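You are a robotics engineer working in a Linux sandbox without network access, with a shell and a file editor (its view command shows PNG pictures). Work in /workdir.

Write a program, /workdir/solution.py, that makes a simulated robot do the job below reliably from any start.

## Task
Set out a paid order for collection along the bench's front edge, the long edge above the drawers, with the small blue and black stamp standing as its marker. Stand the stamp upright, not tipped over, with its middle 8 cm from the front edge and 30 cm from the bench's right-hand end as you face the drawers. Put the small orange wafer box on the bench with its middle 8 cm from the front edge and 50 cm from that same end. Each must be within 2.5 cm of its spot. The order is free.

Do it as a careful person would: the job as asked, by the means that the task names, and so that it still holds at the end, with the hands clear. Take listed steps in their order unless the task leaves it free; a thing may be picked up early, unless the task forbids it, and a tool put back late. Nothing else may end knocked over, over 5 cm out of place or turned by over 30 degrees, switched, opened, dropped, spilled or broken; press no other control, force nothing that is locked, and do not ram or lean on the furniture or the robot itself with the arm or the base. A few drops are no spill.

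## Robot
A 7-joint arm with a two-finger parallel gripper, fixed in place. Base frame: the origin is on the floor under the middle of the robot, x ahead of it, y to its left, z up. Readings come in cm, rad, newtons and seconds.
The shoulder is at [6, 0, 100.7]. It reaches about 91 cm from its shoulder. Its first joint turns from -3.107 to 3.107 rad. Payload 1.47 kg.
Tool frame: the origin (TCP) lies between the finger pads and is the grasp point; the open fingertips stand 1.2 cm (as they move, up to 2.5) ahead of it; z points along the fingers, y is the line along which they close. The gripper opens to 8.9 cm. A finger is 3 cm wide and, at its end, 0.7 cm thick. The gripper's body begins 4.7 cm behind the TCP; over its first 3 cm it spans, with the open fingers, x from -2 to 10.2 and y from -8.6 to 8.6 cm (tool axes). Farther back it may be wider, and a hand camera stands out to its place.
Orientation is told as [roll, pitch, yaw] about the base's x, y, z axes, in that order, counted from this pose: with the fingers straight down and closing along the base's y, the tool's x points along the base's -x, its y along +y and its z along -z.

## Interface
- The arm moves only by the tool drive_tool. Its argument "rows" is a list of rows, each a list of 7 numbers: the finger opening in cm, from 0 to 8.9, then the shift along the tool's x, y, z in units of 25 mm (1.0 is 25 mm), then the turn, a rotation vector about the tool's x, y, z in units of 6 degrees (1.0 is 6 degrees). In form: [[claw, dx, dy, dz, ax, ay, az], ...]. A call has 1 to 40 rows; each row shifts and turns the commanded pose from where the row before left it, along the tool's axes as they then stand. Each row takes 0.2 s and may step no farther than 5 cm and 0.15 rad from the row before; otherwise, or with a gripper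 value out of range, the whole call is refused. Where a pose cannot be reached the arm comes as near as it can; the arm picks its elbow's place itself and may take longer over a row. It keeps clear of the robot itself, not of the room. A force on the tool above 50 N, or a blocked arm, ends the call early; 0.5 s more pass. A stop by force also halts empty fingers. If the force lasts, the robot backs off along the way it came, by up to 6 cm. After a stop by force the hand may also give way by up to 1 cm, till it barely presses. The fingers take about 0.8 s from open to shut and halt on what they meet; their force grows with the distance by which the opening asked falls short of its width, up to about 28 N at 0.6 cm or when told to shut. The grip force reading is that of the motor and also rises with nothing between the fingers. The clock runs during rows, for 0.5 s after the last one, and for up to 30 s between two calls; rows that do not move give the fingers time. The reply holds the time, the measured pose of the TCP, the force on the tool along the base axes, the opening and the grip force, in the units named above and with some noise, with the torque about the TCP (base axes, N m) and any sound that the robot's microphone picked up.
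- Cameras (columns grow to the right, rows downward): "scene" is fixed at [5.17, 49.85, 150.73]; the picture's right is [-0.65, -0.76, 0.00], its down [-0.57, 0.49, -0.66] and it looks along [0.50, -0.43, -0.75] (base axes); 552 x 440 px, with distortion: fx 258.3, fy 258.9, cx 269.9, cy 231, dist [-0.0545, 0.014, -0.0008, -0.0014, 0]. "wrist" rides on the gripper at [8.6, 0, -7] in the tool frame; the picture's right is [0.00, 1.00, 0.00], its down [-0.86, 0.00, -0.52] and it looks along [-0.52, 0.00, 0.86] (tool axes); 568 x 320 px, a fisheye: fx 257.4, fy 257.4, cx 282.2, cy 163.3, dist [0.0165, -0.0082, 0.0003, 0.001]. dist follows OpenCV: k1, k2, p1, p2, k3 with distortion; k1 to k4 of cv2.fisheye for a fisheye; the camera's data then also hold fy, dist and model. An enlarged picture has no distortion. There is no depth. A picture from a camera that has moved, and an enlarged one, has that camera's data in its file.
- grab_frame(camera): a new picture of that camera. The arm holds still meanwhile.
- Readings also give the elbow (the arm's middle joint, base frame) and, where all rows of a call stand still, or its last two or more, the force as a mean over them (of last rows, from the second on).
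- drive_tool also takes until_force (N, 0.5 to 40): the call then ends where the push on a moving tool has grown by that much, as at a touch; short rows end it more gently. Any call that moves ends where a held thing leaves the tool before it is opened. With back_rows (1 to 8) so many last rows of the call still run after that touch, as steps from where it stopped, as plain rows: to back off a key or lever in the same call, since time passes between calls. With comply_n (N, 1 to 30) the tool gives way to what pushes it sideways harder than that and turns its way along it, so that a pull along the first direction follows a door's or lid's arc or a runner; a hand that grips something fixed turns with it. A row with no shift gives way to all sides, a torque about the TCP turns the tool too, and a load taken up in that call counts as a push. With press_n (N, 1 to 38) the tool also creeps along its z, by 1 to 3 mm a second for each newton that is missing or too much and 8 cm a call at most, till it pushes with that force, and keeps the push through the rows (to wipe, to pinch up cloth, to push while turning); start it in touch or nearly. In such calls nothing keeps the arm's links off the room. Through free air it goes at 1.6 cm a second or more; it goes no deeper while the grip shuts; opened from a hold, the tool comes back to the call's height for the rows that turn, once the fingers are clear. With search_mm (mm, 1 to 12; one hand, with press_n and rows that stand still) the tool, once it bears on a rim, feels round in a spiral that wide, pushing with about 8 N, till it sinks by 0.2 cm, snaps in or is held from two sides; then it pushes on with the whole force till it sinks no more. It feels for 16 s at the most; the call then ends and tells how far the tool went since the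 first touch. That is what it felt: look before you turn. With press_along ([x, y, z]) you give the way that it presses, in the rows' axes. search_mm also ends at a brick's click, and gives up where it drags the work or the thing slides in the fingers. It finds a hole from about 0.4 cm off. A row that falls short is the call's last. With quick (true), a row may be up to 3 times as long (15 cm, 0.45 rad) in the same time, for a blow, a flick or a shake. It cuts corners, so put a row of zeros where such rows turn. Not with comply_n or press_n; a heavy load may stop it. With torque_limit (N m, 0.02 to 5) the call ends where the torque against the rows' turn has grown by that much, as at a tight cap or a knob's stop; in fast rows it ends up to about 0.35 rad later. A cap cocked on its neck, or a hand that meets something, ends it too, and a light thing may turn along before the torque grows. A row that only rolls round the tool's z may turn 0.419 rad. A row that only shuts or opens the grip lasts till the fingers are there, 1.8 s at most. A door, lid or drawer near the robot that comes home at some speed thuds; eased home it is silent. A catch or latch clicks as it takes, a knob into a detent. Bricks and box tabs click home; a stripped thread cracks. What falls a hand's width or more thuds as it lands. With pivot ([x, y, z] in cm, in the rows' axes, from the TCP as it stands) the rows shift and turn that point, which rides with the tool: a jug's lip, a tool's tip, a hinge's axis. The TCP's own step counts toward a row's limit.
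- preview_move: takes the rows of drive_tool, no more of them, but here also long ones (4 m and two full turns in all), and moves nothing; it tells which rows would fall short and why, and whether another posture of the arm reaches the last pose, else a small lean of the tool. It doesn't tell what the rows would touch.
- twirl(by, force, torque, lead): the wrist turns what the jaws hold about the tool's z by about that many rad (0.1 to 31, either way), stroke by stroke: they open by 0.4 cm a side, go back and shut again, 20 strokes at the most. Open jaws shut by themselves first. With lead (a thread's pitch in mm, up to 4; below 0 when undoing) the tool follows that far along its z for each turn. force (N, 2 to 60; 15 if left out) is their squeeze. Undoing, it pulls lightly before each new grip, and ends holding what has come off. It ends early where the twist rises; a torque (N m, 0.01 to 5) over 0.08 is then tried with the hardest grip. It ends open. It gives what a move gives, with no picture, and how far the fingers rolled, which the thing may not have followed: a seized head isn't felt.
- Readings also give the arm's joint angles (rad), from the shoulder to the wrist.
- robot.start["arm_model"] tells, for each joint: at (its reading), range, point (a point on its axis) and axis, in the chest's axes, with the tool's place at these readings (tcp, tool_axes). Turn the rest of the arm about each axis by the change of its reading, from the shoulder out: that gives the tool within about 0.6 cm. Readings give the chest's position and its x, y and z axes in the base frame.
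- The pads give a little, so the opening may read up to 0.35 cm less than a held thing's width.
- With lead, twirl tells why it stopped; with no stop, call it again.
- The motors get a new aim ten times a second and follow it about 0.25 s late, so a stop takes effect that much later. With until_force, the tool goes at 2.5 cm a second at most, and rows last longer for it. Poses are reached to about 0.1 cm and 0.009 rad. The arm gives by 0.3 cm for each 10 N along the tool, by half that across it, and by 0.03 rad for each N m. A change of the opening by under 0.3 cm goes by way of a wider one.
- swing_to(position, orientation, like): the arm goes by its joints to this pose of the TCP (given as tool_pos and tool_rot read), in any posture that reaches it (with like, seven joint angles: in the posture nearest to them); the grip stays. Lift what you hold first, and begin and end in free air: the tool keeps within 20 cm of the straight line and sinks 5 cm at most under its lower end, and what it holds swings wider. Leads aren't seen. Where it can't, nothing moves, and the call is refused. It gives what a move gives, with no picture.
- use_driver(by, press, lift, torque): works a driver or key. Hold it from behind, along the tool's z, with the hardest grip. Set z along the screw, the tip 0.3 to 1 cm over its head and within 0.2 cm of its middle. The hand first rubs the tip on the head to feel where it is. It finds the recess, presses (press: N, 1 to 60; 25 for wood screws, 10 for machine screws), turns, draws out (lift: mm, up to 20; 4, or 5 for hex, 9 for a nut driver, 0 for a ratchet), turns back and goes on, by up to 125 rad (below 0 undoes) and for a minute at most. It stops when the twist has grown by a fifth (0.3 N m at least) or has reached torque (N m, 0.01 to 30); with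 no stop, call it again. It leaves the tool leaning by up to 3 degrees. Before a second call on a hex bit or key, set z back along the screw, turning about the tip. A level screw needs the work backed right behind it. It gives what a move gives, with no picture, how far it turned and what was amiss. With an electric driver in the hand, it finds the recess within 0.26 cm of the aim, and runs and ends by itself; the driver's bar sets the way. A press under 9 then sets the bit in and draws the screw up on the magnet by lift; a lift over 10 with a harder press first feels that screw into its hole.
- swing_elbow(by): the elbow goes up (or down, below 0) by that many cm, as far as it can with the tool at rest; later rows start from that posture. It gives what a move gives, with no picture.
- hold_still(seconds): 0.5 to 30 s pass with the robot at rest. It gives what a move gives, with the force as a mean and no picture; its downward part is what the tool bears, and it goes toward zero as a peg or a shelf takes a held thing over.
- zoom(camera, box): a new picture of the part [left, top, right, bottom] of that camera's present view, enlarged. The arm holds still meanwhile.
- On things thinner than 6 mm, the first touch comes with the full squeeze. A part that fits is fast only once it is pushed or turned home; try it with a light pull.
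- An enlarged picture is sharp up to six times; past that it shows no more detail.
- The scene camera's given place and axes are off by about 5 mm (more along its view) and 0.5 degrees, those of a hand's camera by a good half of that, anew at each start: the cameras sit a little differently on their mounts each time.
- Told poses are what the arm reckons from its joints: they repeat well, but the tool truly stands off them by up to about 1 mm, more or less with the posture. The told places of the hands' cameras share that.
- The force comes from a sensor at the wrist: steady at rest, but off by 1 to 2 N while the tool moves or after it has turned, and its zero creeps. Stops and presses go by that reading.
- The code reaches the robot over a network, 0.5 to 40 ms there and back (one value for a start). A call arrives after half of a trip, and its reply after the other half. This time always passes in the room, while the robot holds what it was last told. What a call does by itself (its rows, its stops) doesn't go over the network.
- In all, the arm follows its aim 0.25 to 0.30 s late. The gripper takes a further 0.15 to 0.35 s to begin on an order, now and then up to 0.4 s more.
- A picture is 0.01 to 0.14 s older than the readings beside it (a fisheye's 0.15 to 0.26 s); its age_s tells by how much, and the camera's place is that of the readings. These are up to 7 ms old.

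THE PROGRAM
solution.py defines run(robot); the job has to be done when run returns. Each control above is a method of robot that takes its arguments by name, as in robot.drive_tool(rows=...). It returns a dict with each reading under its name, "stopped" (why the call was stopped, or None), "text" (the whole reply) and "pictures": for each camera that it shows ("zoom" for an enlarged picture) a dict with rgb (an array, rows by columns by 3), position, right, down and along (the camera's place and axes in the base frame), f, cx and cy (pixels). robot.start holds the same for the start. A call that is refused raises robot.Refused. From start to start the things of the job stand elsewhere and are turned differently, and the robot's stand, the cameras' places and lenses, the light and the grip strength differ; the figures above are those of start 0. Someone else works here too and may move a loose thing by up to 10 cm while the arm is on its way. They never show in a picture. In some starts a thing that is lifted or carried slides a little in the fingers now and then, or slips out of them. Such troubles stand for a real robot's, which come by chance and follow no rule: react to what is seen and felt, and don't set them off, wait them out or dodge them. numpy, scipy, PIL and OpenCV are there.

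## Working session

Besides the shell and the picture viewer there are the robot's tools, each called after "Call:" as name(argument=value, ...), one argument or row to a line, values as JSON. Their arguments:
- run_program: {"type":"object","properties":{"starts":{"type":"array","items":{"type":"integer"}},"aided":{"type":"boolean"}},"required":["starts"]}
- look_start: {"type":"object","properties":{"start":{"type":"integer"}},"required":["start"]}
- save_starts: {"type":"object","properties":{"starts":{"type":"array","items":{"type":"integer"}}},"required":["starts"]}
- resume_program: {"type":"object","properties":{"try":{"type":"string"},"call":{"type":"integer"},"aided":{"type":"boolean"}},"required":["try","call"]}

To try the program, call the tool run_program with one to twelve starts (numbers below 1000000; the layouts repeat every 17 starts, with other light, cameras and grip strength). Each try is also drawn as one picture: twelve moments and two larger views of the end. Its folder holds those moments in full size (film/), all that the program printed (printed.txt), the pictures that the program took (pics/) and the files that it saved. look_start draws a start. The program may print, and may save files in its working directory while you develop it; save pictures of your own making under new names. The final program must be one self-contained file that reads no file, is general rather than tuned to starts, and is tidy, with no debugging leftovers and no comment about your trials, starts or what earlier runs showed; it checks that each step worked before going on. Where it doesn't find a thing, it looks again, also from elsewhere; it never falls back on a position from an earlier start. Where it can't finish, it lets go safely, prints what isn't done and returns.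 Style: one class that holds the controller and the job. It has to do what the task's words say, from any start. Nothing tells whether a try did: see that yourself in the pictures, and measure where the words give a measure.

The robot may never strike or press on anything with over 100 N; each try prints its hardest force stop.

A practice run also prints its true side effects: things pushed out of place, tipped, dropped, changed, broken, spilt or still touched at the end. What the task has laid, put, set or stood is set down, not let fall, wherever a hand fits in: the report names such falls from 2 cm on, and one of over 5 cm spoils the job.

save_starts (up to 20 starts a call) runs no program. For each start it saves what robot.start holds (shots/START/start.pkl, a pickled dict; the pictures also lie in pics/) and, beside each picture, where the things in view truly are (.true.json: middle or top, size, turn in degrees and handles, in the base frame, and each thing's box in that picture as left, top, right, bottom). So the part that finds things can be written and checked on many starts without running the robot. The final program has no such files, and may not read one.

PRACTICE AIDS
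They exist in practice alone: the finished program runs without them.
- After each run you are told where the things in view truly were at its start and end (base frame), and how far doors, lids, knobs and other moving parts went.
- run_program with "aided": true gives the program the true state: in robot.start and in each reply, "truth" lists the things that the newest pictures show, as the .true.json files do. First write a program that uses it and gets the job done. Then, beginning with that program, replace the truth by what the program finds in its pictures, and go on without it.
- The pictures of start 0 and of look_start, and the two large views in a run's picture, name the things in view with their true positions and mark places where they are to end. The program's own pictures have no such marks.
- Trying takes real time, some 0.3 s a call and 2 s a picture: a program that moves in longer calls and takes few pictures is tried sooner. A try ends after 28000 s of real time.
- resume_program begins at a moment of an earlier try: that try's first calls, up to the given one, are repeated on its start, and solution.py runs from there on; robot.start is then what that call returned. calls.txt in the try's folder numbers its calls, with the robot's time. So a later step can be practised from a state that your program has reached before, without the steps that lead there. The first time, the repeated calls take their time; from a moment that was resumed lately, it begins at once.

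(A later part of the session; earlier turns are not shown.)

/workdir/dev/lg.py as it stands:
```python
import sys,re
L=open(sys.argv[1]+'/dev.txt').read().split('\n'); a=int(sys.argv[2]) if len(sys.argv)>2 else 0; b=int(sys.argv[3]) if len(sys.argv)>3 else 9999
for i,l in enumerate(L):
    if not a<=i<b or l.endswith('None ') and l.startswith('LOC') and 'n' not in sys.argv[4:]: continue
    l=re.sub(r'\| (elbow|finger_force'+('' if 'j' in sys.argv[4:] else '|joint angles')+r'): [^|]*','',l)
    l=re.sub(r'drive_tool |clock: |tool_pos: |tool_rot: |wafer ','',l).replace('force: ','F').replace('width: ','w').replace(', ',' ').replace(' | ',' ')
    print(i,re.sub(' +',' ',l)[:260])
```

```bash
cd /workdir && python dev/lg.py runs/006_start104 15 100 | cut -c1-170 | sed 's/stopped in row.*/STOP/'
```

```text
15 LOC 4 stamp [68.57 -0.95 83.12] yaw 90 z [0. 0. 1.] [([68.2 -1.4 83.6] -90.0 0)]
16 BENCH [ 54.57 -16.56 79.52] yaw 0 z [0. 0. 1.]
17 PLAN box [ 8. 50.] cost 0.84 w 6.0 grasp [70.2 23.39 82.55] yaw 90 z [-0. 0.17 -0.98] last [62.32 33.48 85.55] yaw 90 z [-0. 0.17 -0.98] n 2 0.1s
18 PLAN box [ 8. 50.] cost 0.84 w 6.0 grasp [70.2 23.39 82.55] yaw 90 z [-0. 0.17 -0.98] last [62.32 33.48 85.55] yaw 90 z [-0. 0.17 -0.98] n 2 0.1s
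19  21.5 [70.29 21.2 94.62] [0.005 0.171 -1.567] F[-0.1 -0.7 -0.7] w8.88 
20 LOC 5 box [70.13 23.37 81.02] yaw -90 z [0. 0. 1.] [([70.0 23.2 81.5] -90.0 0)]
21 LOC 5 stamp None [([68.2 -1.4 83.6] -90.0 0)]
22 PLAN box [ 8. 50.] cost 0.67 w 6.0 grasp [70.13 23.37 82.55] yaw 90 z [-0. 0.17 -0.98] last [62.32 33.48 85.55] yaw 90 z [-0. 0.17 -0.98] n 2 0.1s
23  25.1 [70.14 22.29 88.51] [-0.003 0.176 -1.569] F[-0.2 -0.3 0.0] w8.88 
24 LOC 6 box [70.14 23.31 81.02] yaw 90 z [0. 0. 1.] [([70.0 23.2 81.5] -90.0 0)]
25 LOC 6 stamp None [([68.2 -1.4 83.6] -90.0 0)]
26  28.2 [70.18 23.14 84.33] [0.007 0.173 -1.573] F[-0.1 0.2 2.0] w8.93 STOP
27  30.0 [70.07 21.98 90.21] [0.003 0.175 -1.572] F[0.1 -0.2 0.6] w8.88 
28  31.1 [70.2 21.51 94.01] [0.003 0.175 -1.572] F[0.1 0.1 0.3] w8.88 
29 PLAN box [ 8. 50.] cost 0.66 w 6.0 grasp [70.14 23.31 82.55] yaw 90 z [-0. 0.17 -0.98] last [62.32 33.48 85.55] yaw 90 z [-0. 0.17 -0.98] n 2 0.1s
30  32.1 [70.15 21.29 94.5] [0.004 0.175 -1.564] F[0.3 0.3 0.3] w8.88 
31 LOC 7 box [73.29 18.86 81.02] yaw 93 z [0. 0. 1.] [([73.2 18.6 81.5] -88.0 0)]
32 LOC 7 stamp None [([68.2 -1.4 83.6] -90.0 0)]
33 PLAN box [ 8. 50.] cost 0.66 w 6.0 grasp [73.29 18.86 82.55] yaw 93 z [-0.01 0.17 -0.98] last [62.32 33.48 85.55] yaw 90 z [-0. 0.17 -0.98] n 3 0.0s
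34 PLAN box [ 8. 50.] cost 0.66 w 6.0 grasp [73.29 18.86 82.55] yaw 93 z [-0.01 0.17 -0.98] last [62.32 33.48 85.55] yaw 90 z [-0. 0.17 -0.98] n 3 0.0s
35  33.6 [73.35 16.65 94.56] [-0.009 0.171 -1.524] F[0.5 0.1 0.4] w8.88 
36 LOC 8 box [73.32 18.85 81.02] yaw -87 z [0. 0. 1.] [([73.2 18.6 81.5] -88.0 0)]
37 LOC 8 stamp None [([68.2 -1.4 83.6] -90.0 0)]
38 PLAN box [ 8. 50.] cost 0.67 w 6.0 grasp [73.32 18.85 82.55] yaw 93 z [-0.01 0.17 -0.98] last [62.32 33.48 85.55] yaw 90 z [-0. 0.17 -0.98] n 3 0.1s
39  37.2 [73.5 17.95 88.42] [0.002 0.173 -1.522] F[-0.3 0.0 -0.2] w8.88 
40 LOC 9 box [73.34 18.77 81.02] yaw -87 z [0. 0. 1.] [([73.2 18.6 81.5] -88.0 0)]
41 LOC 9 stamp None [([68.2 -1.4 83.6] -90.0 0)]
42  40.5 [73.37 18.89 82.64] [0.007 0.178 -1.522] F[0.9 0.0 0.7] w8.88 
43 TRK 10 box [73.35 18.7 80.86] yaw -87 z [-0. -0. 1.] [([73.2 18.6 81.5] -88.0 0)]
44  42.9 [73.63 18.9 83.51] [0.021 0.18 -1.52] F[0.1 -0.1 9.5] w5.93 
45  44.0 [73.03 18.73 84.64] [-0.019 0.174 -1.527] F[0.2 0.2 -1.0] w5.93 
46  45.0 [73.36 18.94 85.52] [0.0 0.171 -1.524] F[-0.1 0.0 -0.8] w5.93 
47 TRK 11 box [73.55 18.8 82.58] yaw -87 z [0.01 0. 1. ] [([73.4 18.7 83.5] -87.0 1)]
48  47.5 [67.77 26.17 85.56] [0.002 0.172 -1.543] F[0.5 0.0 -0.7] w5.88 
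49 TRK 12 box [67.98 26.04 81.8 ] yaw -88 z [-0.02 0.01 1. ] [([67.8 26.0 82.6] -89.0 2)]
50  50.2 [62.34 33.43 85.69] [0.0 0.176 -1.566] F[0.2 0.1 -0.9] w5.88 
51 TRK 13 box [62.56 33.29 81.91] yaw -90 z [-0.03 0.01 1. ] [([62.4 33.3 82.7] -90.0 1)]
52  52.6 [62.24 33.55 86.12] [-0.028 0.187 -1.573] F[0.1 -0.1 -0.2] w0.0 STOP
53  54.1 [62.25 33.55 85.6] [-0.028 0.187 -1.573] F[-0.4 -0.2 1.1] w0.0 STOP
54  56.1 [62.24 33.54 85.64] [-0.028 0.185 -1.573] F[-0.1 -0.2 0.1] w8.88 
55  57.8 [62.4 32.43 91.51] [-0.028 0.187 -1.573] F[-0.2 0.0 0.1] w8.88 
56  59.0 [62.47 32.01 93.98] [-0.028 0.187 -1.573] F[-0.3 0.1 0.2] w8.88 
57 LOC 14 box [63.86 33.67 81.02] yaw -89 z [0. 0. 1.] [([63.8 33.4 81.5] -90.0 0)]
58 LOC 14 stamp None [([68.2 -1.4 83.6] -90.0 0)]
59  62.5 [62.39 21.53 109.56] [0.002 0.581 -3.137] F[-0.1 -0.9 0.1] w8.88 
60 LOC 15 box [64.06 33.61 81.02] yaw 90 z [0. 0. 1.] [([63.8 33.4 81.5] -90.0 0)]
61 LOC 15 stamp [68.55 -1.17 83.12] yaw 89 z [0. 0. 1.] [([68.2 -1.4 83.6] -90.0 0)]
62 PLAN box [ 8. 50.] cost 0.89 w 6.0 grasp [64.06 33.61 82.64] yaw -90 z [-0. 0.26 -0.97] last [62.32 33.48 85.64] yaw -90 z [-0. 0.26 -0.97] n 2 0.1s
63 PLAN box [ 8. 50.] cost 0.89 w 6.0 grasp [64.06 33.61 82.64] yaw -90 z [-0. 0.26 -0.97] last [62.32 33.48 85.64] yaw -90 z [-0. 0.26 -0.97] n 2 0.1s
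64  67.0 [64.07 30.55 94.6] [0.0 -0.256 1.578] F[-0.4 0.1 0.5] w8.88 
65 LOC 16 box [63.67 33.93 81.02] yaw 90 z [0. 0. 1.] [([63.8 33.4 81.5] -90.0 0)]
66 LOC 16 stamp None [([68.2 -1.4 83.6] -90.0 0)]
67 PLAN box [ 8. 50.] cost 0.77 w 6.0 grasp [63.67 33.93 82.64] yaw -90 z [-0. 0.26 -0.97] last [62.32 33.48 85.64] yaw -90 z [-0. 0.26 -0.97] n 2 0.1s
68  70.6 [63.68 32.29 88.57] [-0.003 -0.27 1.582] F[0.5 0.0 -0.2] w8.88 
69 LOC 17 box [63.74 33.96 81.02] yaw 91 z [0. 0. 1.] [([63.8 33.4 81.5] -90.0 0)]
70 LOC 17 stamp None [([68.2 -1.4 83.6] -90.0 0)]
71  74.1 [63.63 33.95 82.68] [0.004 -0.262 1.58] F[-0.1 -0.2 0.3] w8.88 
72 TRK 18 box [63.6 33.99 80.93] yaw 91 z [-0. 0. 1.] [([63.8 33.4 81.5] -90.0 0)]
73  76.3 [63.62 33.96 82.72] [0.004 -0.262 1.581] F[-0.2 -0.1 2.7] w5.88 
74  77.4 [63.69 33.96 85.5] [-0.002 -0.256 1.581] F[0.0 0.0 -0.5] w5.88 
75 TRK 19 box [63.53 34.05 83.62] yaw 91 z [-0.01 0.01 1. ] [([63.7 33.4 84.3] -90.0 0)]
76  78.7 [62.36 33.46 85.69] [0.0 -0.264 1.574] F[-0.4 0.0 -1.0] w5.88 
77 TRK 20 box [62.16 33.56 83.8 ] yaw 90 z [-0.01 -0. 1. ] [([62.4 32.9 84.5] -90.0 0)]
78  80.5 [62.46 33.39 84.24] [0.014 -0.262 1.573] F[0.3 -0.1 -0.9] w5.88 
79  83.0 [62.51 33.37 82.75] [0.007 -0.262 1.572] F[0.0 -0.1 -0.2] w5.88 STOP
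80 TRK 21 box [62.34 33.49 80.85] yaw 90 z [0. 0. 1.] [([62.6 32.9 81.5] -90.0 0)]
81  84.4 [62.56 33.41 82.74] [0.007 -0.262 1.572] F[0.0 0.0 0.7] w5.88 STOP
82  86.0 [62.43 33.37 82.72] [0.007 -0.262 1.572] F[0.1 0.3 0.2] w8.88 
83  87.5 [62.58 31.83 88.51] [0.007 -0.262 1.572] F[0.2 0.1 0.2] w8.88 
84  88.9 [62.44 30.39 94.02] [0.007 -0.262 1.572] F[-0.1 0.4 0.1] w8.88 
85 LOC 22 box [62.33 33.41 81.02] yaw 90 z [0. 0. 1.] [([62.5 32.9 81.5] -90.0 0)]
86 LOC 22 stamp None [([68.2 -1.4 83.6] -90.0 0)]
87 PLAN stamp [ 8. 30.] cost 0.30 w 3.4 grasp [68.55 -1.17 84.12] yaw -91 z [ 0. 0. -1.] last [62.42 13.48 87.12] yaw -90 z [ 0. 0. -1.] n 3 0.0s
88 PLAN stamp [ 8. 30.] cost 0.30 w 3.4 grasp [68.55 -1.17 84.12] yaw -91 z [ 0. 0. -1.] last [62.42 13.48 87.12] yaw -90 z [ 0. 0. -1.] n 3 0.0s
89  91.9 [68.47 -1.13 96.1] [0.002 -0.005 1.56] F[0.5 -0.4 -0.2] w8.88 
90 LOC 23 box None [([62.5 32.9 81.5] -90.0 0)]
91 LOC 23 stamp [68.13 -1.08 83.12] yaw -90 z [0. 0. 1.] [([68.2 -1.4 83.6] -90.0 0)]
92 PLAN stamp [ 8. 30.] cost 0.28 w 3.4 grasp [68.13 -1.08 84.12] yaw -90 z [ 0. 0. -1.] last [62.42 13.48 87.12] yaw -90 z [ 0. 0. -1.] n 3 0.0s
93  95.4 [68.13 -1.12 90.06] [-0.003 0.002 1.569] F[-0.2 0.3 0.1] w8.88 
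94 LOC 24 box None [([62.5 32.9 81.5] -90.0 0)]
95 LOC 24 stamp [68.11 -1.01 83.12] yaw -90 z [0. 0. 1.] [([68.2 -1.4 83.6] -90.0 0)]
96  99.0 [68.12 -1.18 84.2] [-0.003 0.002 1.569] F[0.1 0.1 0.0] w8.88 
97 TRK 25 stamp [68.09 -0.88 82.85] yaw -90 z [-0. -0. 1.] [([68.2 -1.4 83.6] -90.0 0)]
98  101.2 [68.13 -1.18 84.23] [-0.002 0.0 1.569] F[0.3 -0.2 2.0] w3.36 
99  102.3 [68.13 -1.06 87.03] [0.002 -0.002 1.569] F[0.2 0.3 -0.2] w3.36 
```

View /workdir/runs/006_start104/film.png

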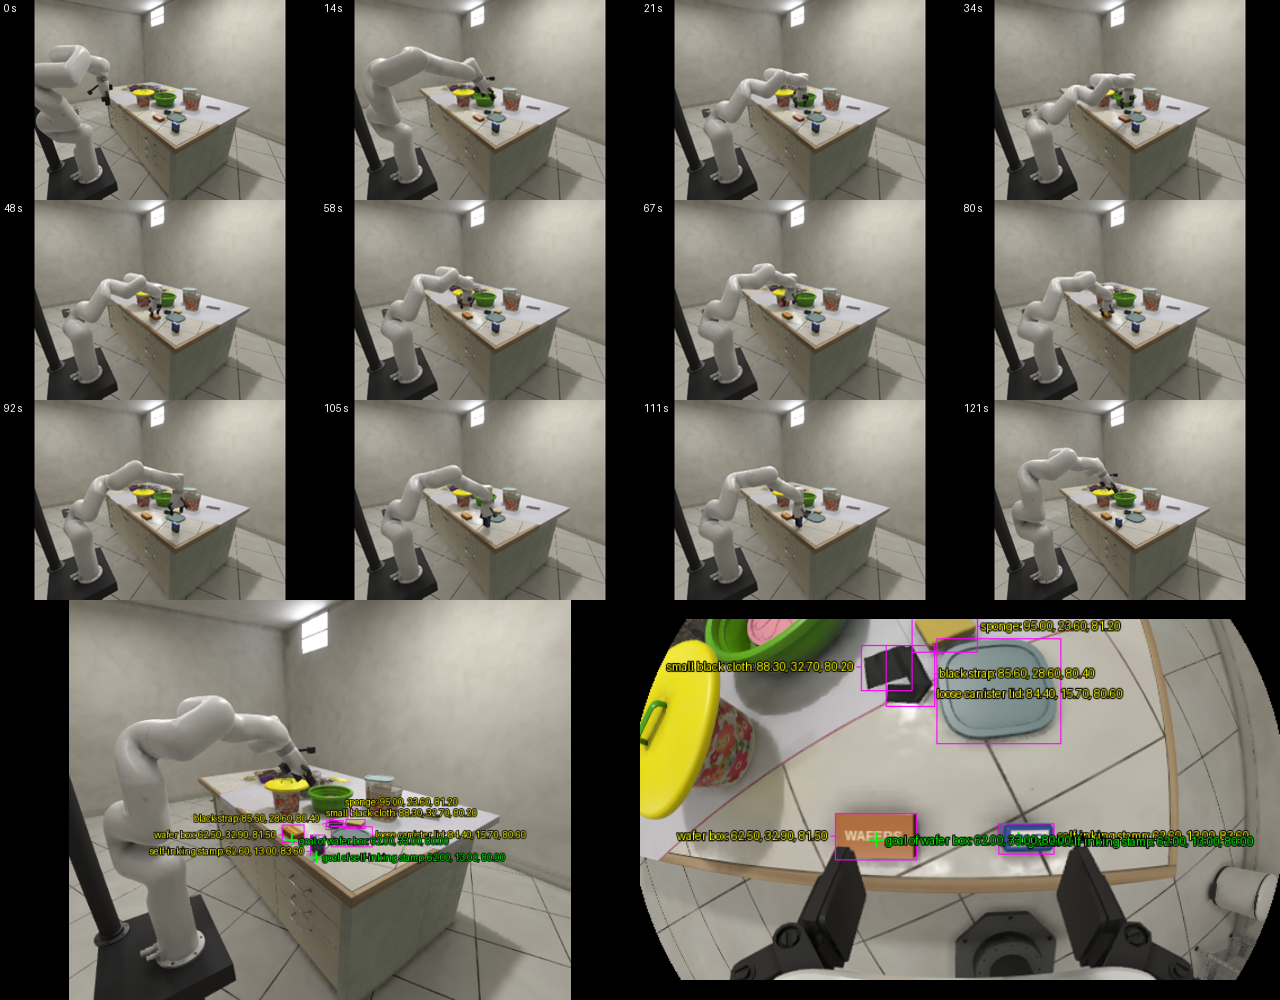

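```bash
cd /workdir && wc -l dev/core.py && sed -n 1,420p dev/core.py
```

```text
942 dev/core.py
"""Sets out the stamp and the wafer box on their spots along the bench's front edge.

Everything is measured with the wrist camera. Lengths are in cm and angles in rad;
a pose is a 4 x 4 matrix, in the base frame unless it is said otherwise.
"""
from itertools import product
from types import SimpleNamespace

import cv2
import numpy as np
from numpy.linalg import inv, norm
from scipy.optimize import least_squares
from scipy.spatial.transform import Rotation

UP = np.array([0.0, 0.0, 1.0])
FINGERS_DOWN = np.diag([-1.0, 1.0, -1.0])

OPEN = 8.9              # widest opening of the fingers
FINGERTIP = 2.1         # how far the tips stand ahead of the TCP in a wide grip
GRIP_DEPTH = 2.6        # the TCP goes no deeper than this under a thing's top
HOVER = 12.0            # distance from a grasp for the first close look
NEAR = 6.0              # distance from a grasp for the second close look
CARRY = 3.0             # a carried thing's clearance over the bench
TOUCHING = 0.8          # a thing seen lower than this may bear on the bench
STEEPEST = 1.0          # largest lean of the tool from the vertical
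ROLL_LIMIT = 2.7        # usable part of the last joint's range
ON_SPOT = 1.3           # a thing farther than this from its spot is moved again
ALLOWED = 2.5           # what the task allows
CONTOUR_INSET = 1.2     # pixels by which a contour lies inside its patch
ATTEMPTS = 12

# Boxes (lowest corner, highest corner) around the open hand, in the tool frame.
HAND = (
    ((-1.5, 4.4, -4.7), (1.5, 5.6, 1.2)),
    ((-1.5, -5.6, -4.7), (1.5, -4.4, 1.2)),
    ((-2.0, -8.6, -7.7), (2.0, 8.6, -4.7)),
    ((6.0, -2.5, -10.0), (10.2, 2.5, -4.7)),
    ((-6.0, -5.0, -22.0), (5.0, 5.0, -8.0)),
)


class OrderSetter:
    """Finds the bench and the two things, moves them and checks the result."""

    def __init__(self, robot):
        self.robot = robot
        self.state = robot.start
        self.claw = OPEN
        self.height = None      # of the bench's top
        self.bench = None       # front right corner; x goes inward, y along the front edge
        self.clutter = []       # (view, mask of the other things on the bench)
        self.finger_masks = {}
        self.pixel_rays = None
        self.hand = np.vstack([self.box_points(low, high) for low, high in HAND])

        # A part is (centre, half sizes, edge radius) in the thing's own frame.
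        # Rests are the turns from upright to each way in which it can lie.
        quarter = np.pi / 2
        self.things = [
            SimpleNamespace(
                name="wafer box", spot=(8.0, 50.0), colour="orange", hue=-0.85, pose=None,
                half=np.array([5.5, 3.0, 1.5]), hold_at=np.zeros(3),
                painted=((0, 0, 0), (5.5, 3.0, 1.5), 0.0), foot=None, label=None,
                rests=[(0, 0, 0), (quarter, 0, 0)], must_stand=False, setbacks=0, tried=[]),
            SimpleNamespace(
                name="stamp", spot=(8.0, 30.0), colour="blue", hue=1.9, pose=None,
                half=np.array([3.1, 1.7, 3.6]), hold_at=np.array([0.0, 0.0, 1.0]),
                painted=((0, 0, 1.45), (3.1, 1.7, 2.15), 0.5),
                foot=((0, 0, -2.15), (2.8, 1.45, 1.45), 0.0),
                label=((0, 0, 3.6), (2.4, 1.0, 0.01), 0.0),
                rests=[(0, 0, 0), (quarter, 0, 0), (0, quarter, 0)], must_stand=True,
                setbacks=0, tried=[]),
        ]

        model = robot.start["arm_model"]
        joints = np.array(model["point"])
        tool_z = np.array(model["axis"][6])
        from_wrist = np.array(model["tcp"]) - joints[5]
        self.shoulder = robot.start["chest position"] + joints[1] @ robot.start["chest axes"]
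        self.reach = norm(joints[3] - joints[1]) + norm(joints[5] - joints[3]) - 0.8
        self.wrist_behind = from_wrist @ tool_z
        self.wrist_aside = norm(np.cross(from_wrist, tool_z))

    # ------------------------------------------------------------------ the job

    def run(self):
        try:
            self.survey()
            self.set_out()
        except (RuntimeError, self.robot.Refused) as trouble:
            print(f"Cannot go on: {trouble}")
            try:
                self.let_go()
            except self.robot.Refused as refusal:
                print(f"The hand could not be cleared: {refusal}")
        for thing in self.things:
            if self.in_place(thing, ALLOWED):
                print(f"The {thing.name} is set out, {self.miss(thing):.1f} cm from its spot.")
            else:
                print(f"Not done: the {thing.name} is not set out on its spot.")

    def survey(self):
        """Looks along the bench till its height, its corner and both things are known."""
        tool = self.tool()
        level = max(tool[2, 3], self.shoulder[2] + 10)
        self.travel(self.shifted(tool, (level - tool[2, 3]) * UP))
        row = [(44, -20), (44, 5), (44, 30)]
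        row.sort(key=lambda place: place[1], reverse=bool(tool[1, 3] > 5))
        views = []
        for ahead, aside in row + [(40, -42), (56, -25), (56, 10), (32, 10), (36, 48)]:
            place = [self.shoulder[0] + ahead, self.shoulder[1] + aside, level]
            pose = self.frame(self.looking(0.0, 0.85), place)
            if views:
                self.travel(pose)
            else:
                self.swing(pose)
            views.append(self.look())
            if len(views) >= len(row) and self.find_bench(views):
                break
        else:
            raise RuntimeError("the bench's front right corner was not found")

        # From inside both edges the trim's sides are hidden, so its outline is the true edge.
        for place in ((10, 16), (12, 8), (8, 28)):
            views.append(self.look_from(*place))
            corner = self.find_corner(views[-1:])
            if corner is not None and norm((corner - self.bench)[:3, 3]) < 3:
                self.bench = corner
                break
        else:
            raise RuntimeError("a second look did not confirm the bench's corner")

        views.append(self.look_from(16, 46))
        for view in views:
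            self.update(view)
        self.clutter = [(view, self.clutter_mask(view)) for view in views]
        if any(thing.pose is None for thing in self.things):
            self.inspect()

    def set_out(self):
        """Moves one thing at a time till a look from above shows both on their spots."""
        for _ in range(ATTEMPTS):
            move = self.next_move()
            if move is None:
                self.inspect()
                move = self.next_move()
                if move is None:
                    return
            thing, spot = move
            if not self.transfer(thing, spot):
                thing.setbacks += 1
                self.inspect()
        self.inspect()

    def next_move(self):
        """A thing and its spot, or a place to park it where each is in the other's way."""
        waiting = [t for t in self.things if t.pose is not None and not self.in_place(t, ON_SPOT)]
        waiting.sort(key=lambda thing: thing.setbacks // 3)
        for offset in ((0, 0), (9, 0), (9, -12), (0, -15), (9, 12)):
            for thing in waiting:
                spot = np.add(thing.spot, offset)
                if (offset == (0, 0) or len(waiting) > 1) and self.plan(thing, spot):
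                    return thing, spot
        return None

    def transfer(self, thing, spot):
        """Picks a thing up and sets it down; tells whether it was then seen at the spot."""
        plan = self.approach(thing, spot)
        if plan is None:
            return False
        self.grip(0.0)
        if self.holds(plan):
            self.carry(thing, plan)
        else:
            print(f"The fingers did not shut squarely on the {thing.name}.")
        self.let_go()
        seen = self.update(self.look())
        return thing.name in seen and self.miss(thing, spot) < ON_SPOT

    def approach(self, thing, spot):
        """Brings the open fingers round the thing, looking at each stage; gives the plan."""
        for _ in range(5):
            plan = self.plan(thing, spot)
            if plan is None:
                return None
            self.travel(self.hover(plan.grasp))
            aimed_at = thing.pose
            if thing.name not in self.update(self.look()) and not self.look_aside(thing):
                return None
            if self.in_place(thing, ON_SPOT):
                return None
            plan = self.plan(thing, spot)
            if plan is None:
                return None
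            if self.drift(thing, aimed_at) > 3 or self.angle(self.tool(), plan.grasp) > 0.3:
                continue
            thing.tried.append(plan.grasp)
            if self.descend(thing, plan):
                return plan
            print(f"The {thing.name} was not where the hand aimed; aiming again.")
            self.withdraw()
        return None

    def descend(self, thing, plan):
        """Goes down to the grasp in two stages; tells whether the thing stayed where it was."""
        aimed_at = thing.pose
        if not self.move(self.backed(plan.grasp, NEAR), 0.5, until_force=6):
            return False
        if thing.name not in self.update(self.look()) or self.drift(thing, aimed_at) > 0.9:
            return False
        if not self.move(plan.grasp, 0.5, until_force=6):
            return False
        found = self.track(thing, self.look(), aimed_at, held=False)
        if found is None:
            return False
        offset = (found - aimed_at)[:3, 3]
        plan.sight_error = offset[2]    # in height, since the thing still rests on the bench
        return norm(offset[:2]) < 1.3 and abs(offset[2]) < 2.0

    def carry(self, thing, plan):
        """Takes the held thing to its goal, or as far as the hold lasts, and sets it down."""
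        held, goal = plan.held, plan.goal
        for pose in plan.way:
            arrived = self.move(pose, 1.5)
            held = self.check_hold(thing, plan, held)
            if held is None:
                print(f"The {thing.name} is no longer seen to be held; taking it anew.")
                return
            if not arrived or self.clearance(thing, self.tool() @ held) < TOUCHING:
                print(f"The {thing.name} slipped or was stopped on the way; setting it down.")
                goal = self.levelled(self.tool() @ held)
                break
        self.set_down(thing, plan, held, self.shifted(goal, -self.clearance(thing, goal) * UP))

    def set_down(self, thing, plan, held, goal):
        """Lowers the thing by feel till it is seen to bear squarely on the bench."""
        for _ in range(3):
            pose, place = self.tool() @ held, goal @ inv(held)
            if self.angle(pose, goal) < 0.16 and self.clearance(thing, pose) < TOUCHING:
                return
            if not self.hand_is_free(self.shifted(place, 0.5 * UP), thing):
                return
            self.move(self.shifted(place, 1.5 * UP), 0.5, until_force=6)
            self.lower(3.0)
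            held = self.check_hold(thing, plan, held)
            if held is None:
                return

    def check_hold(self, thing, plan, held):
        """The held thing's pose in the tool frame, or None if it has left the fingers."""
        if not self.holds(plan):
            return None
        found = self.track(thing, self.look(), self.tool() @ held, held=True)
        if found is None:
            return None
        return inv(self.tool()) @ self.shifted(found, -plan.sight_error * UP)

    def holds(self, plan):
        return abs(self.state["width"] - plan.width) < 0.6

    def lower(self, depth):
        self.move(self.shifted(self.tool(), -depth * UP), 0.25, until_force=3)

    def let_go(self):
        """Makes sure that what is held bears on the bench, opens and takes the hand away."""
        if self.claw < OPEN:
            if self.state["width"] > 1.0:
                self.lower(self.tool()[2, 3] - self.height - 1.5)
            self.grip(OPEN)
        self.withdraw()

    def withdraw(self):
        if self.bench is None:
            return
        tool = self.tool()
        rise = self.height + HOVER + 2.5 - tool[2, 3]
        if rise > HOVER - NEAR:
            self.move(self.backed(tool, NEAR), 1.5)
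        if rise > 1:
            self.move(self.hover(tool, min(rise, HOVER)), 2.0)

    def inspect(self):
        """Finds both things afresh from well above the bench, from several places if need be."""
        for thing in self.things:
            thing.pose = None
        for place in ((12, 38), (12, 18), (4, 52), (18, 30), (0, 8), (0, 30)):
            self.update(self.look_from(*place))
            if all(thing.pose is not None for thing in self.things):
                return

    def look_aside(self, thing):
        """Looks again from a little higher and nearer the robot, to get out of a glare."""
        tool = self.tool()
        self.travel(self.shifted(tool, 3 * UP - 6 * self.outward(tool)))
        seen = thing.name in self.update(self.look())
        self.travel(tool)
        return seen

    def miss(self, thing, spot=None):
        place = self.apply(inv(self.bench), thing.pose[:3, 3])[:2]
        return norm(place - (thing.spot if spot is None else spot))

    def in_place(self, thing, tolerance):
        if thing.pose is None or (thing.must_stand and thing.pose[2, 2] < 0.95):
            return False
        return self.miss(thing) < tolerance

    def drift(self, thing, earlier):
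        """How far the thing's corners have moved since it had the earlier pose."""
        now, then = self.corners(thing, thing.pose), self.corners(thing, earlier)
        return norm(now[:, None] - then[None], axis=2).min(axis=1).max()

    def clearance(self, thing, pose):
        return self.corners(thing, pose)[:, 2].min() - self.height

    # ----------------------------------------------------------------- planning

    def plan(self, thing, spot):
        """The plainest grasp, way and goal that are within reach and free, or None."""
        best = None
        goals = self.goals(thing, spot)
        for cost, grasp, held, width in sorted(self.grasps(thing), key=lambda g: g[0]):
            if best and cost >= best.cost:
                break
            if not self.can_work_at(grasp, thing):
                continue
            cost += self.crowding(self.apply(grasp, self.hand))
            cost += 0.3 * max(sum(self.angle(grasp, old) < 0.2 for old in thing.tried) - 1, 0)
            for extra, goal in goals:
                if best and cost + extra >= best.cost:
                    break
                place = goal @ inv(held)
                if not self.can_work_at(place, thing):
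                    continue
                detour, way = self.way(thing, held, grasp, place)
                total = cost + extra + detour + self.crowding(self.apply(place, self.hand))
                if way and (best is None or total < best.cost):
                    best = SimpleNamespace(
                        cost=total, grasp=grasp, held=held, width=width, way=way, goal=goal)
        return best

    def grasps(self, thing):
        """Yields (cost, tool pose, the thing's pose in the shut hand, width) for each pinch.

        A lean turns the tool about its closing line. A cant tips that line, which
        gains reach; the thing then squares itself to the pads as they shut.
        """
        top = self.corners(thing, thing.pose)[:, 2].max()
        middle = self.apply(thing.pose, thing.hold_at)
        for axis, side in product(range(3), (1, -1)):
            across, width = side * thing.pose[:3, axis], 2 * thing.half[axis]
            if abs(across[2]) > 0.5 or width > OPEN - 2:
                continue
            along = np.cross(UP, across)
            straight = np.column_stack([along, across, -UP])
            roll = self.roll(self.frame(straight, middle))
            effort = 0.1 * abs(roll - self.state["joint angles"][6]) + 0.08 * width
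            spare = np.abs(along @ thing.pose[:3, :3]) @ thing.half - 3.0
            shifts = (0.0, spare, -spare) if spare > 1 else (0.0,)
            outward = np.sign(across @ self.outward(thing.pose))
            for lean, cant in product(np.radians(np.arange(-55, 56, 5)), (0.0, 0.13, 0.26)):
                square = straight @ self.turn([0, lean, 0])
                axes = self.turn(-outward * cant * along) @ square
                drop = np.abs(axes[2]) @ [1.5, width / 2 + 0.7, FINGERTIP]
                for shift in shifts:
                    point = middle + shift * along
                    point[2] = max(point[2], top - GRIP_DEPTH, self.height + drop + 0.7)
                    cost = effort + abs(lean) + 5 * cant + 0.2 * abs(shift)
                    held = inv(self.frame(square, point)) @ thing.pose
                    yield cost, self.frame(axes, point), held, width

    def goals(self, thing, spot):
        """(cost, pose) for the thing on the spot; best is upright and along the edge.

        As a last resort a tipped thing is laid down with its top toward the robot,
        from where the hand can stand it up.
        """
        options = []
        for yaw in np.radians(np.arange(0, 360, 30)):
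            options.append((0.8 * abs(np.cos(yaw)), self.turn(yaw * UP) @ self.bench[:3, :3]))
            lying = self.turn(yaw * UP) @ thing.pose[:3, :3]
            if lying[:, 2] @ self.outward(thing.pose) < -0.3:
                options.append((3.0, lying))
        found = []
        for cost, axes in options:
            goal = self.frame(axes, self.apply(self.bench, [*spot, np.abs(axes[2]) @ thing.half]))
            if self.avoids_others(self.apply(goal, self.body(thing)), thing):
                found.append((cost + 0.1 * self.angle(goal, thing.pose), goal))
        return sorted(found, key=lambda entry: entry[0])

    def way(self, thing, held, grasp, place):
        """(cost, tool poses) of a low way over the bench that goes round what stands on it."""
        first, last = self.shifted(grasp, CARRY * UP), self.shifted(place, CARRY * UP)
        body = self.apply(held, self.body(thing))
        span = (last - first)[:3, 3]
        sideways = np.cross(UP, span) / max(norm(span[:2]), 1e-6)
        halfway = self.between(first, last, self.roll(first), count=2)[1]
        best = (np.inf, None)
        for swerve in (0, 8, -8, 16, -16):
            cost = 0.03 * abs(swerve)
            if cost >= best[0]:
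                break
            middle = self.shifted(halfway, swerve * sideways)
            if swerve and self.apply(inv(self.bench), middle[:3, 3])[:2].min() < 5:
                continue
            poses = (self.between(first, middle, self.roll(first), count=4)[1:]
                     + self.between(middle, last, self.roll(middle), count=4)[1:])
            if all(self.reachable(pose) and self.hand_is_free(pose, thing)
                   and self.avoids_others(self.apply(pose, body), thing, 0.8) for pose in poses):
                cost += max(self.crowding(self.apply(pose, body)) for pose in poses)
                if cost < best[0]:
                    direct = not swerve and norm(span) < 14 and self.angle(first, last) < 0.8
                    best = (cost, [first, last] if direct else [first, middle, last])
        return best

    def can_work_at(self, pose, thing):
        poses = (pose, self.shifted(pose, CARRY * UP), self.backed(pose, NEAR))
        return (all(self.reachable(p) for p in poses)
                and all(self.hand_is_free(p, thing) for p in poses))
```

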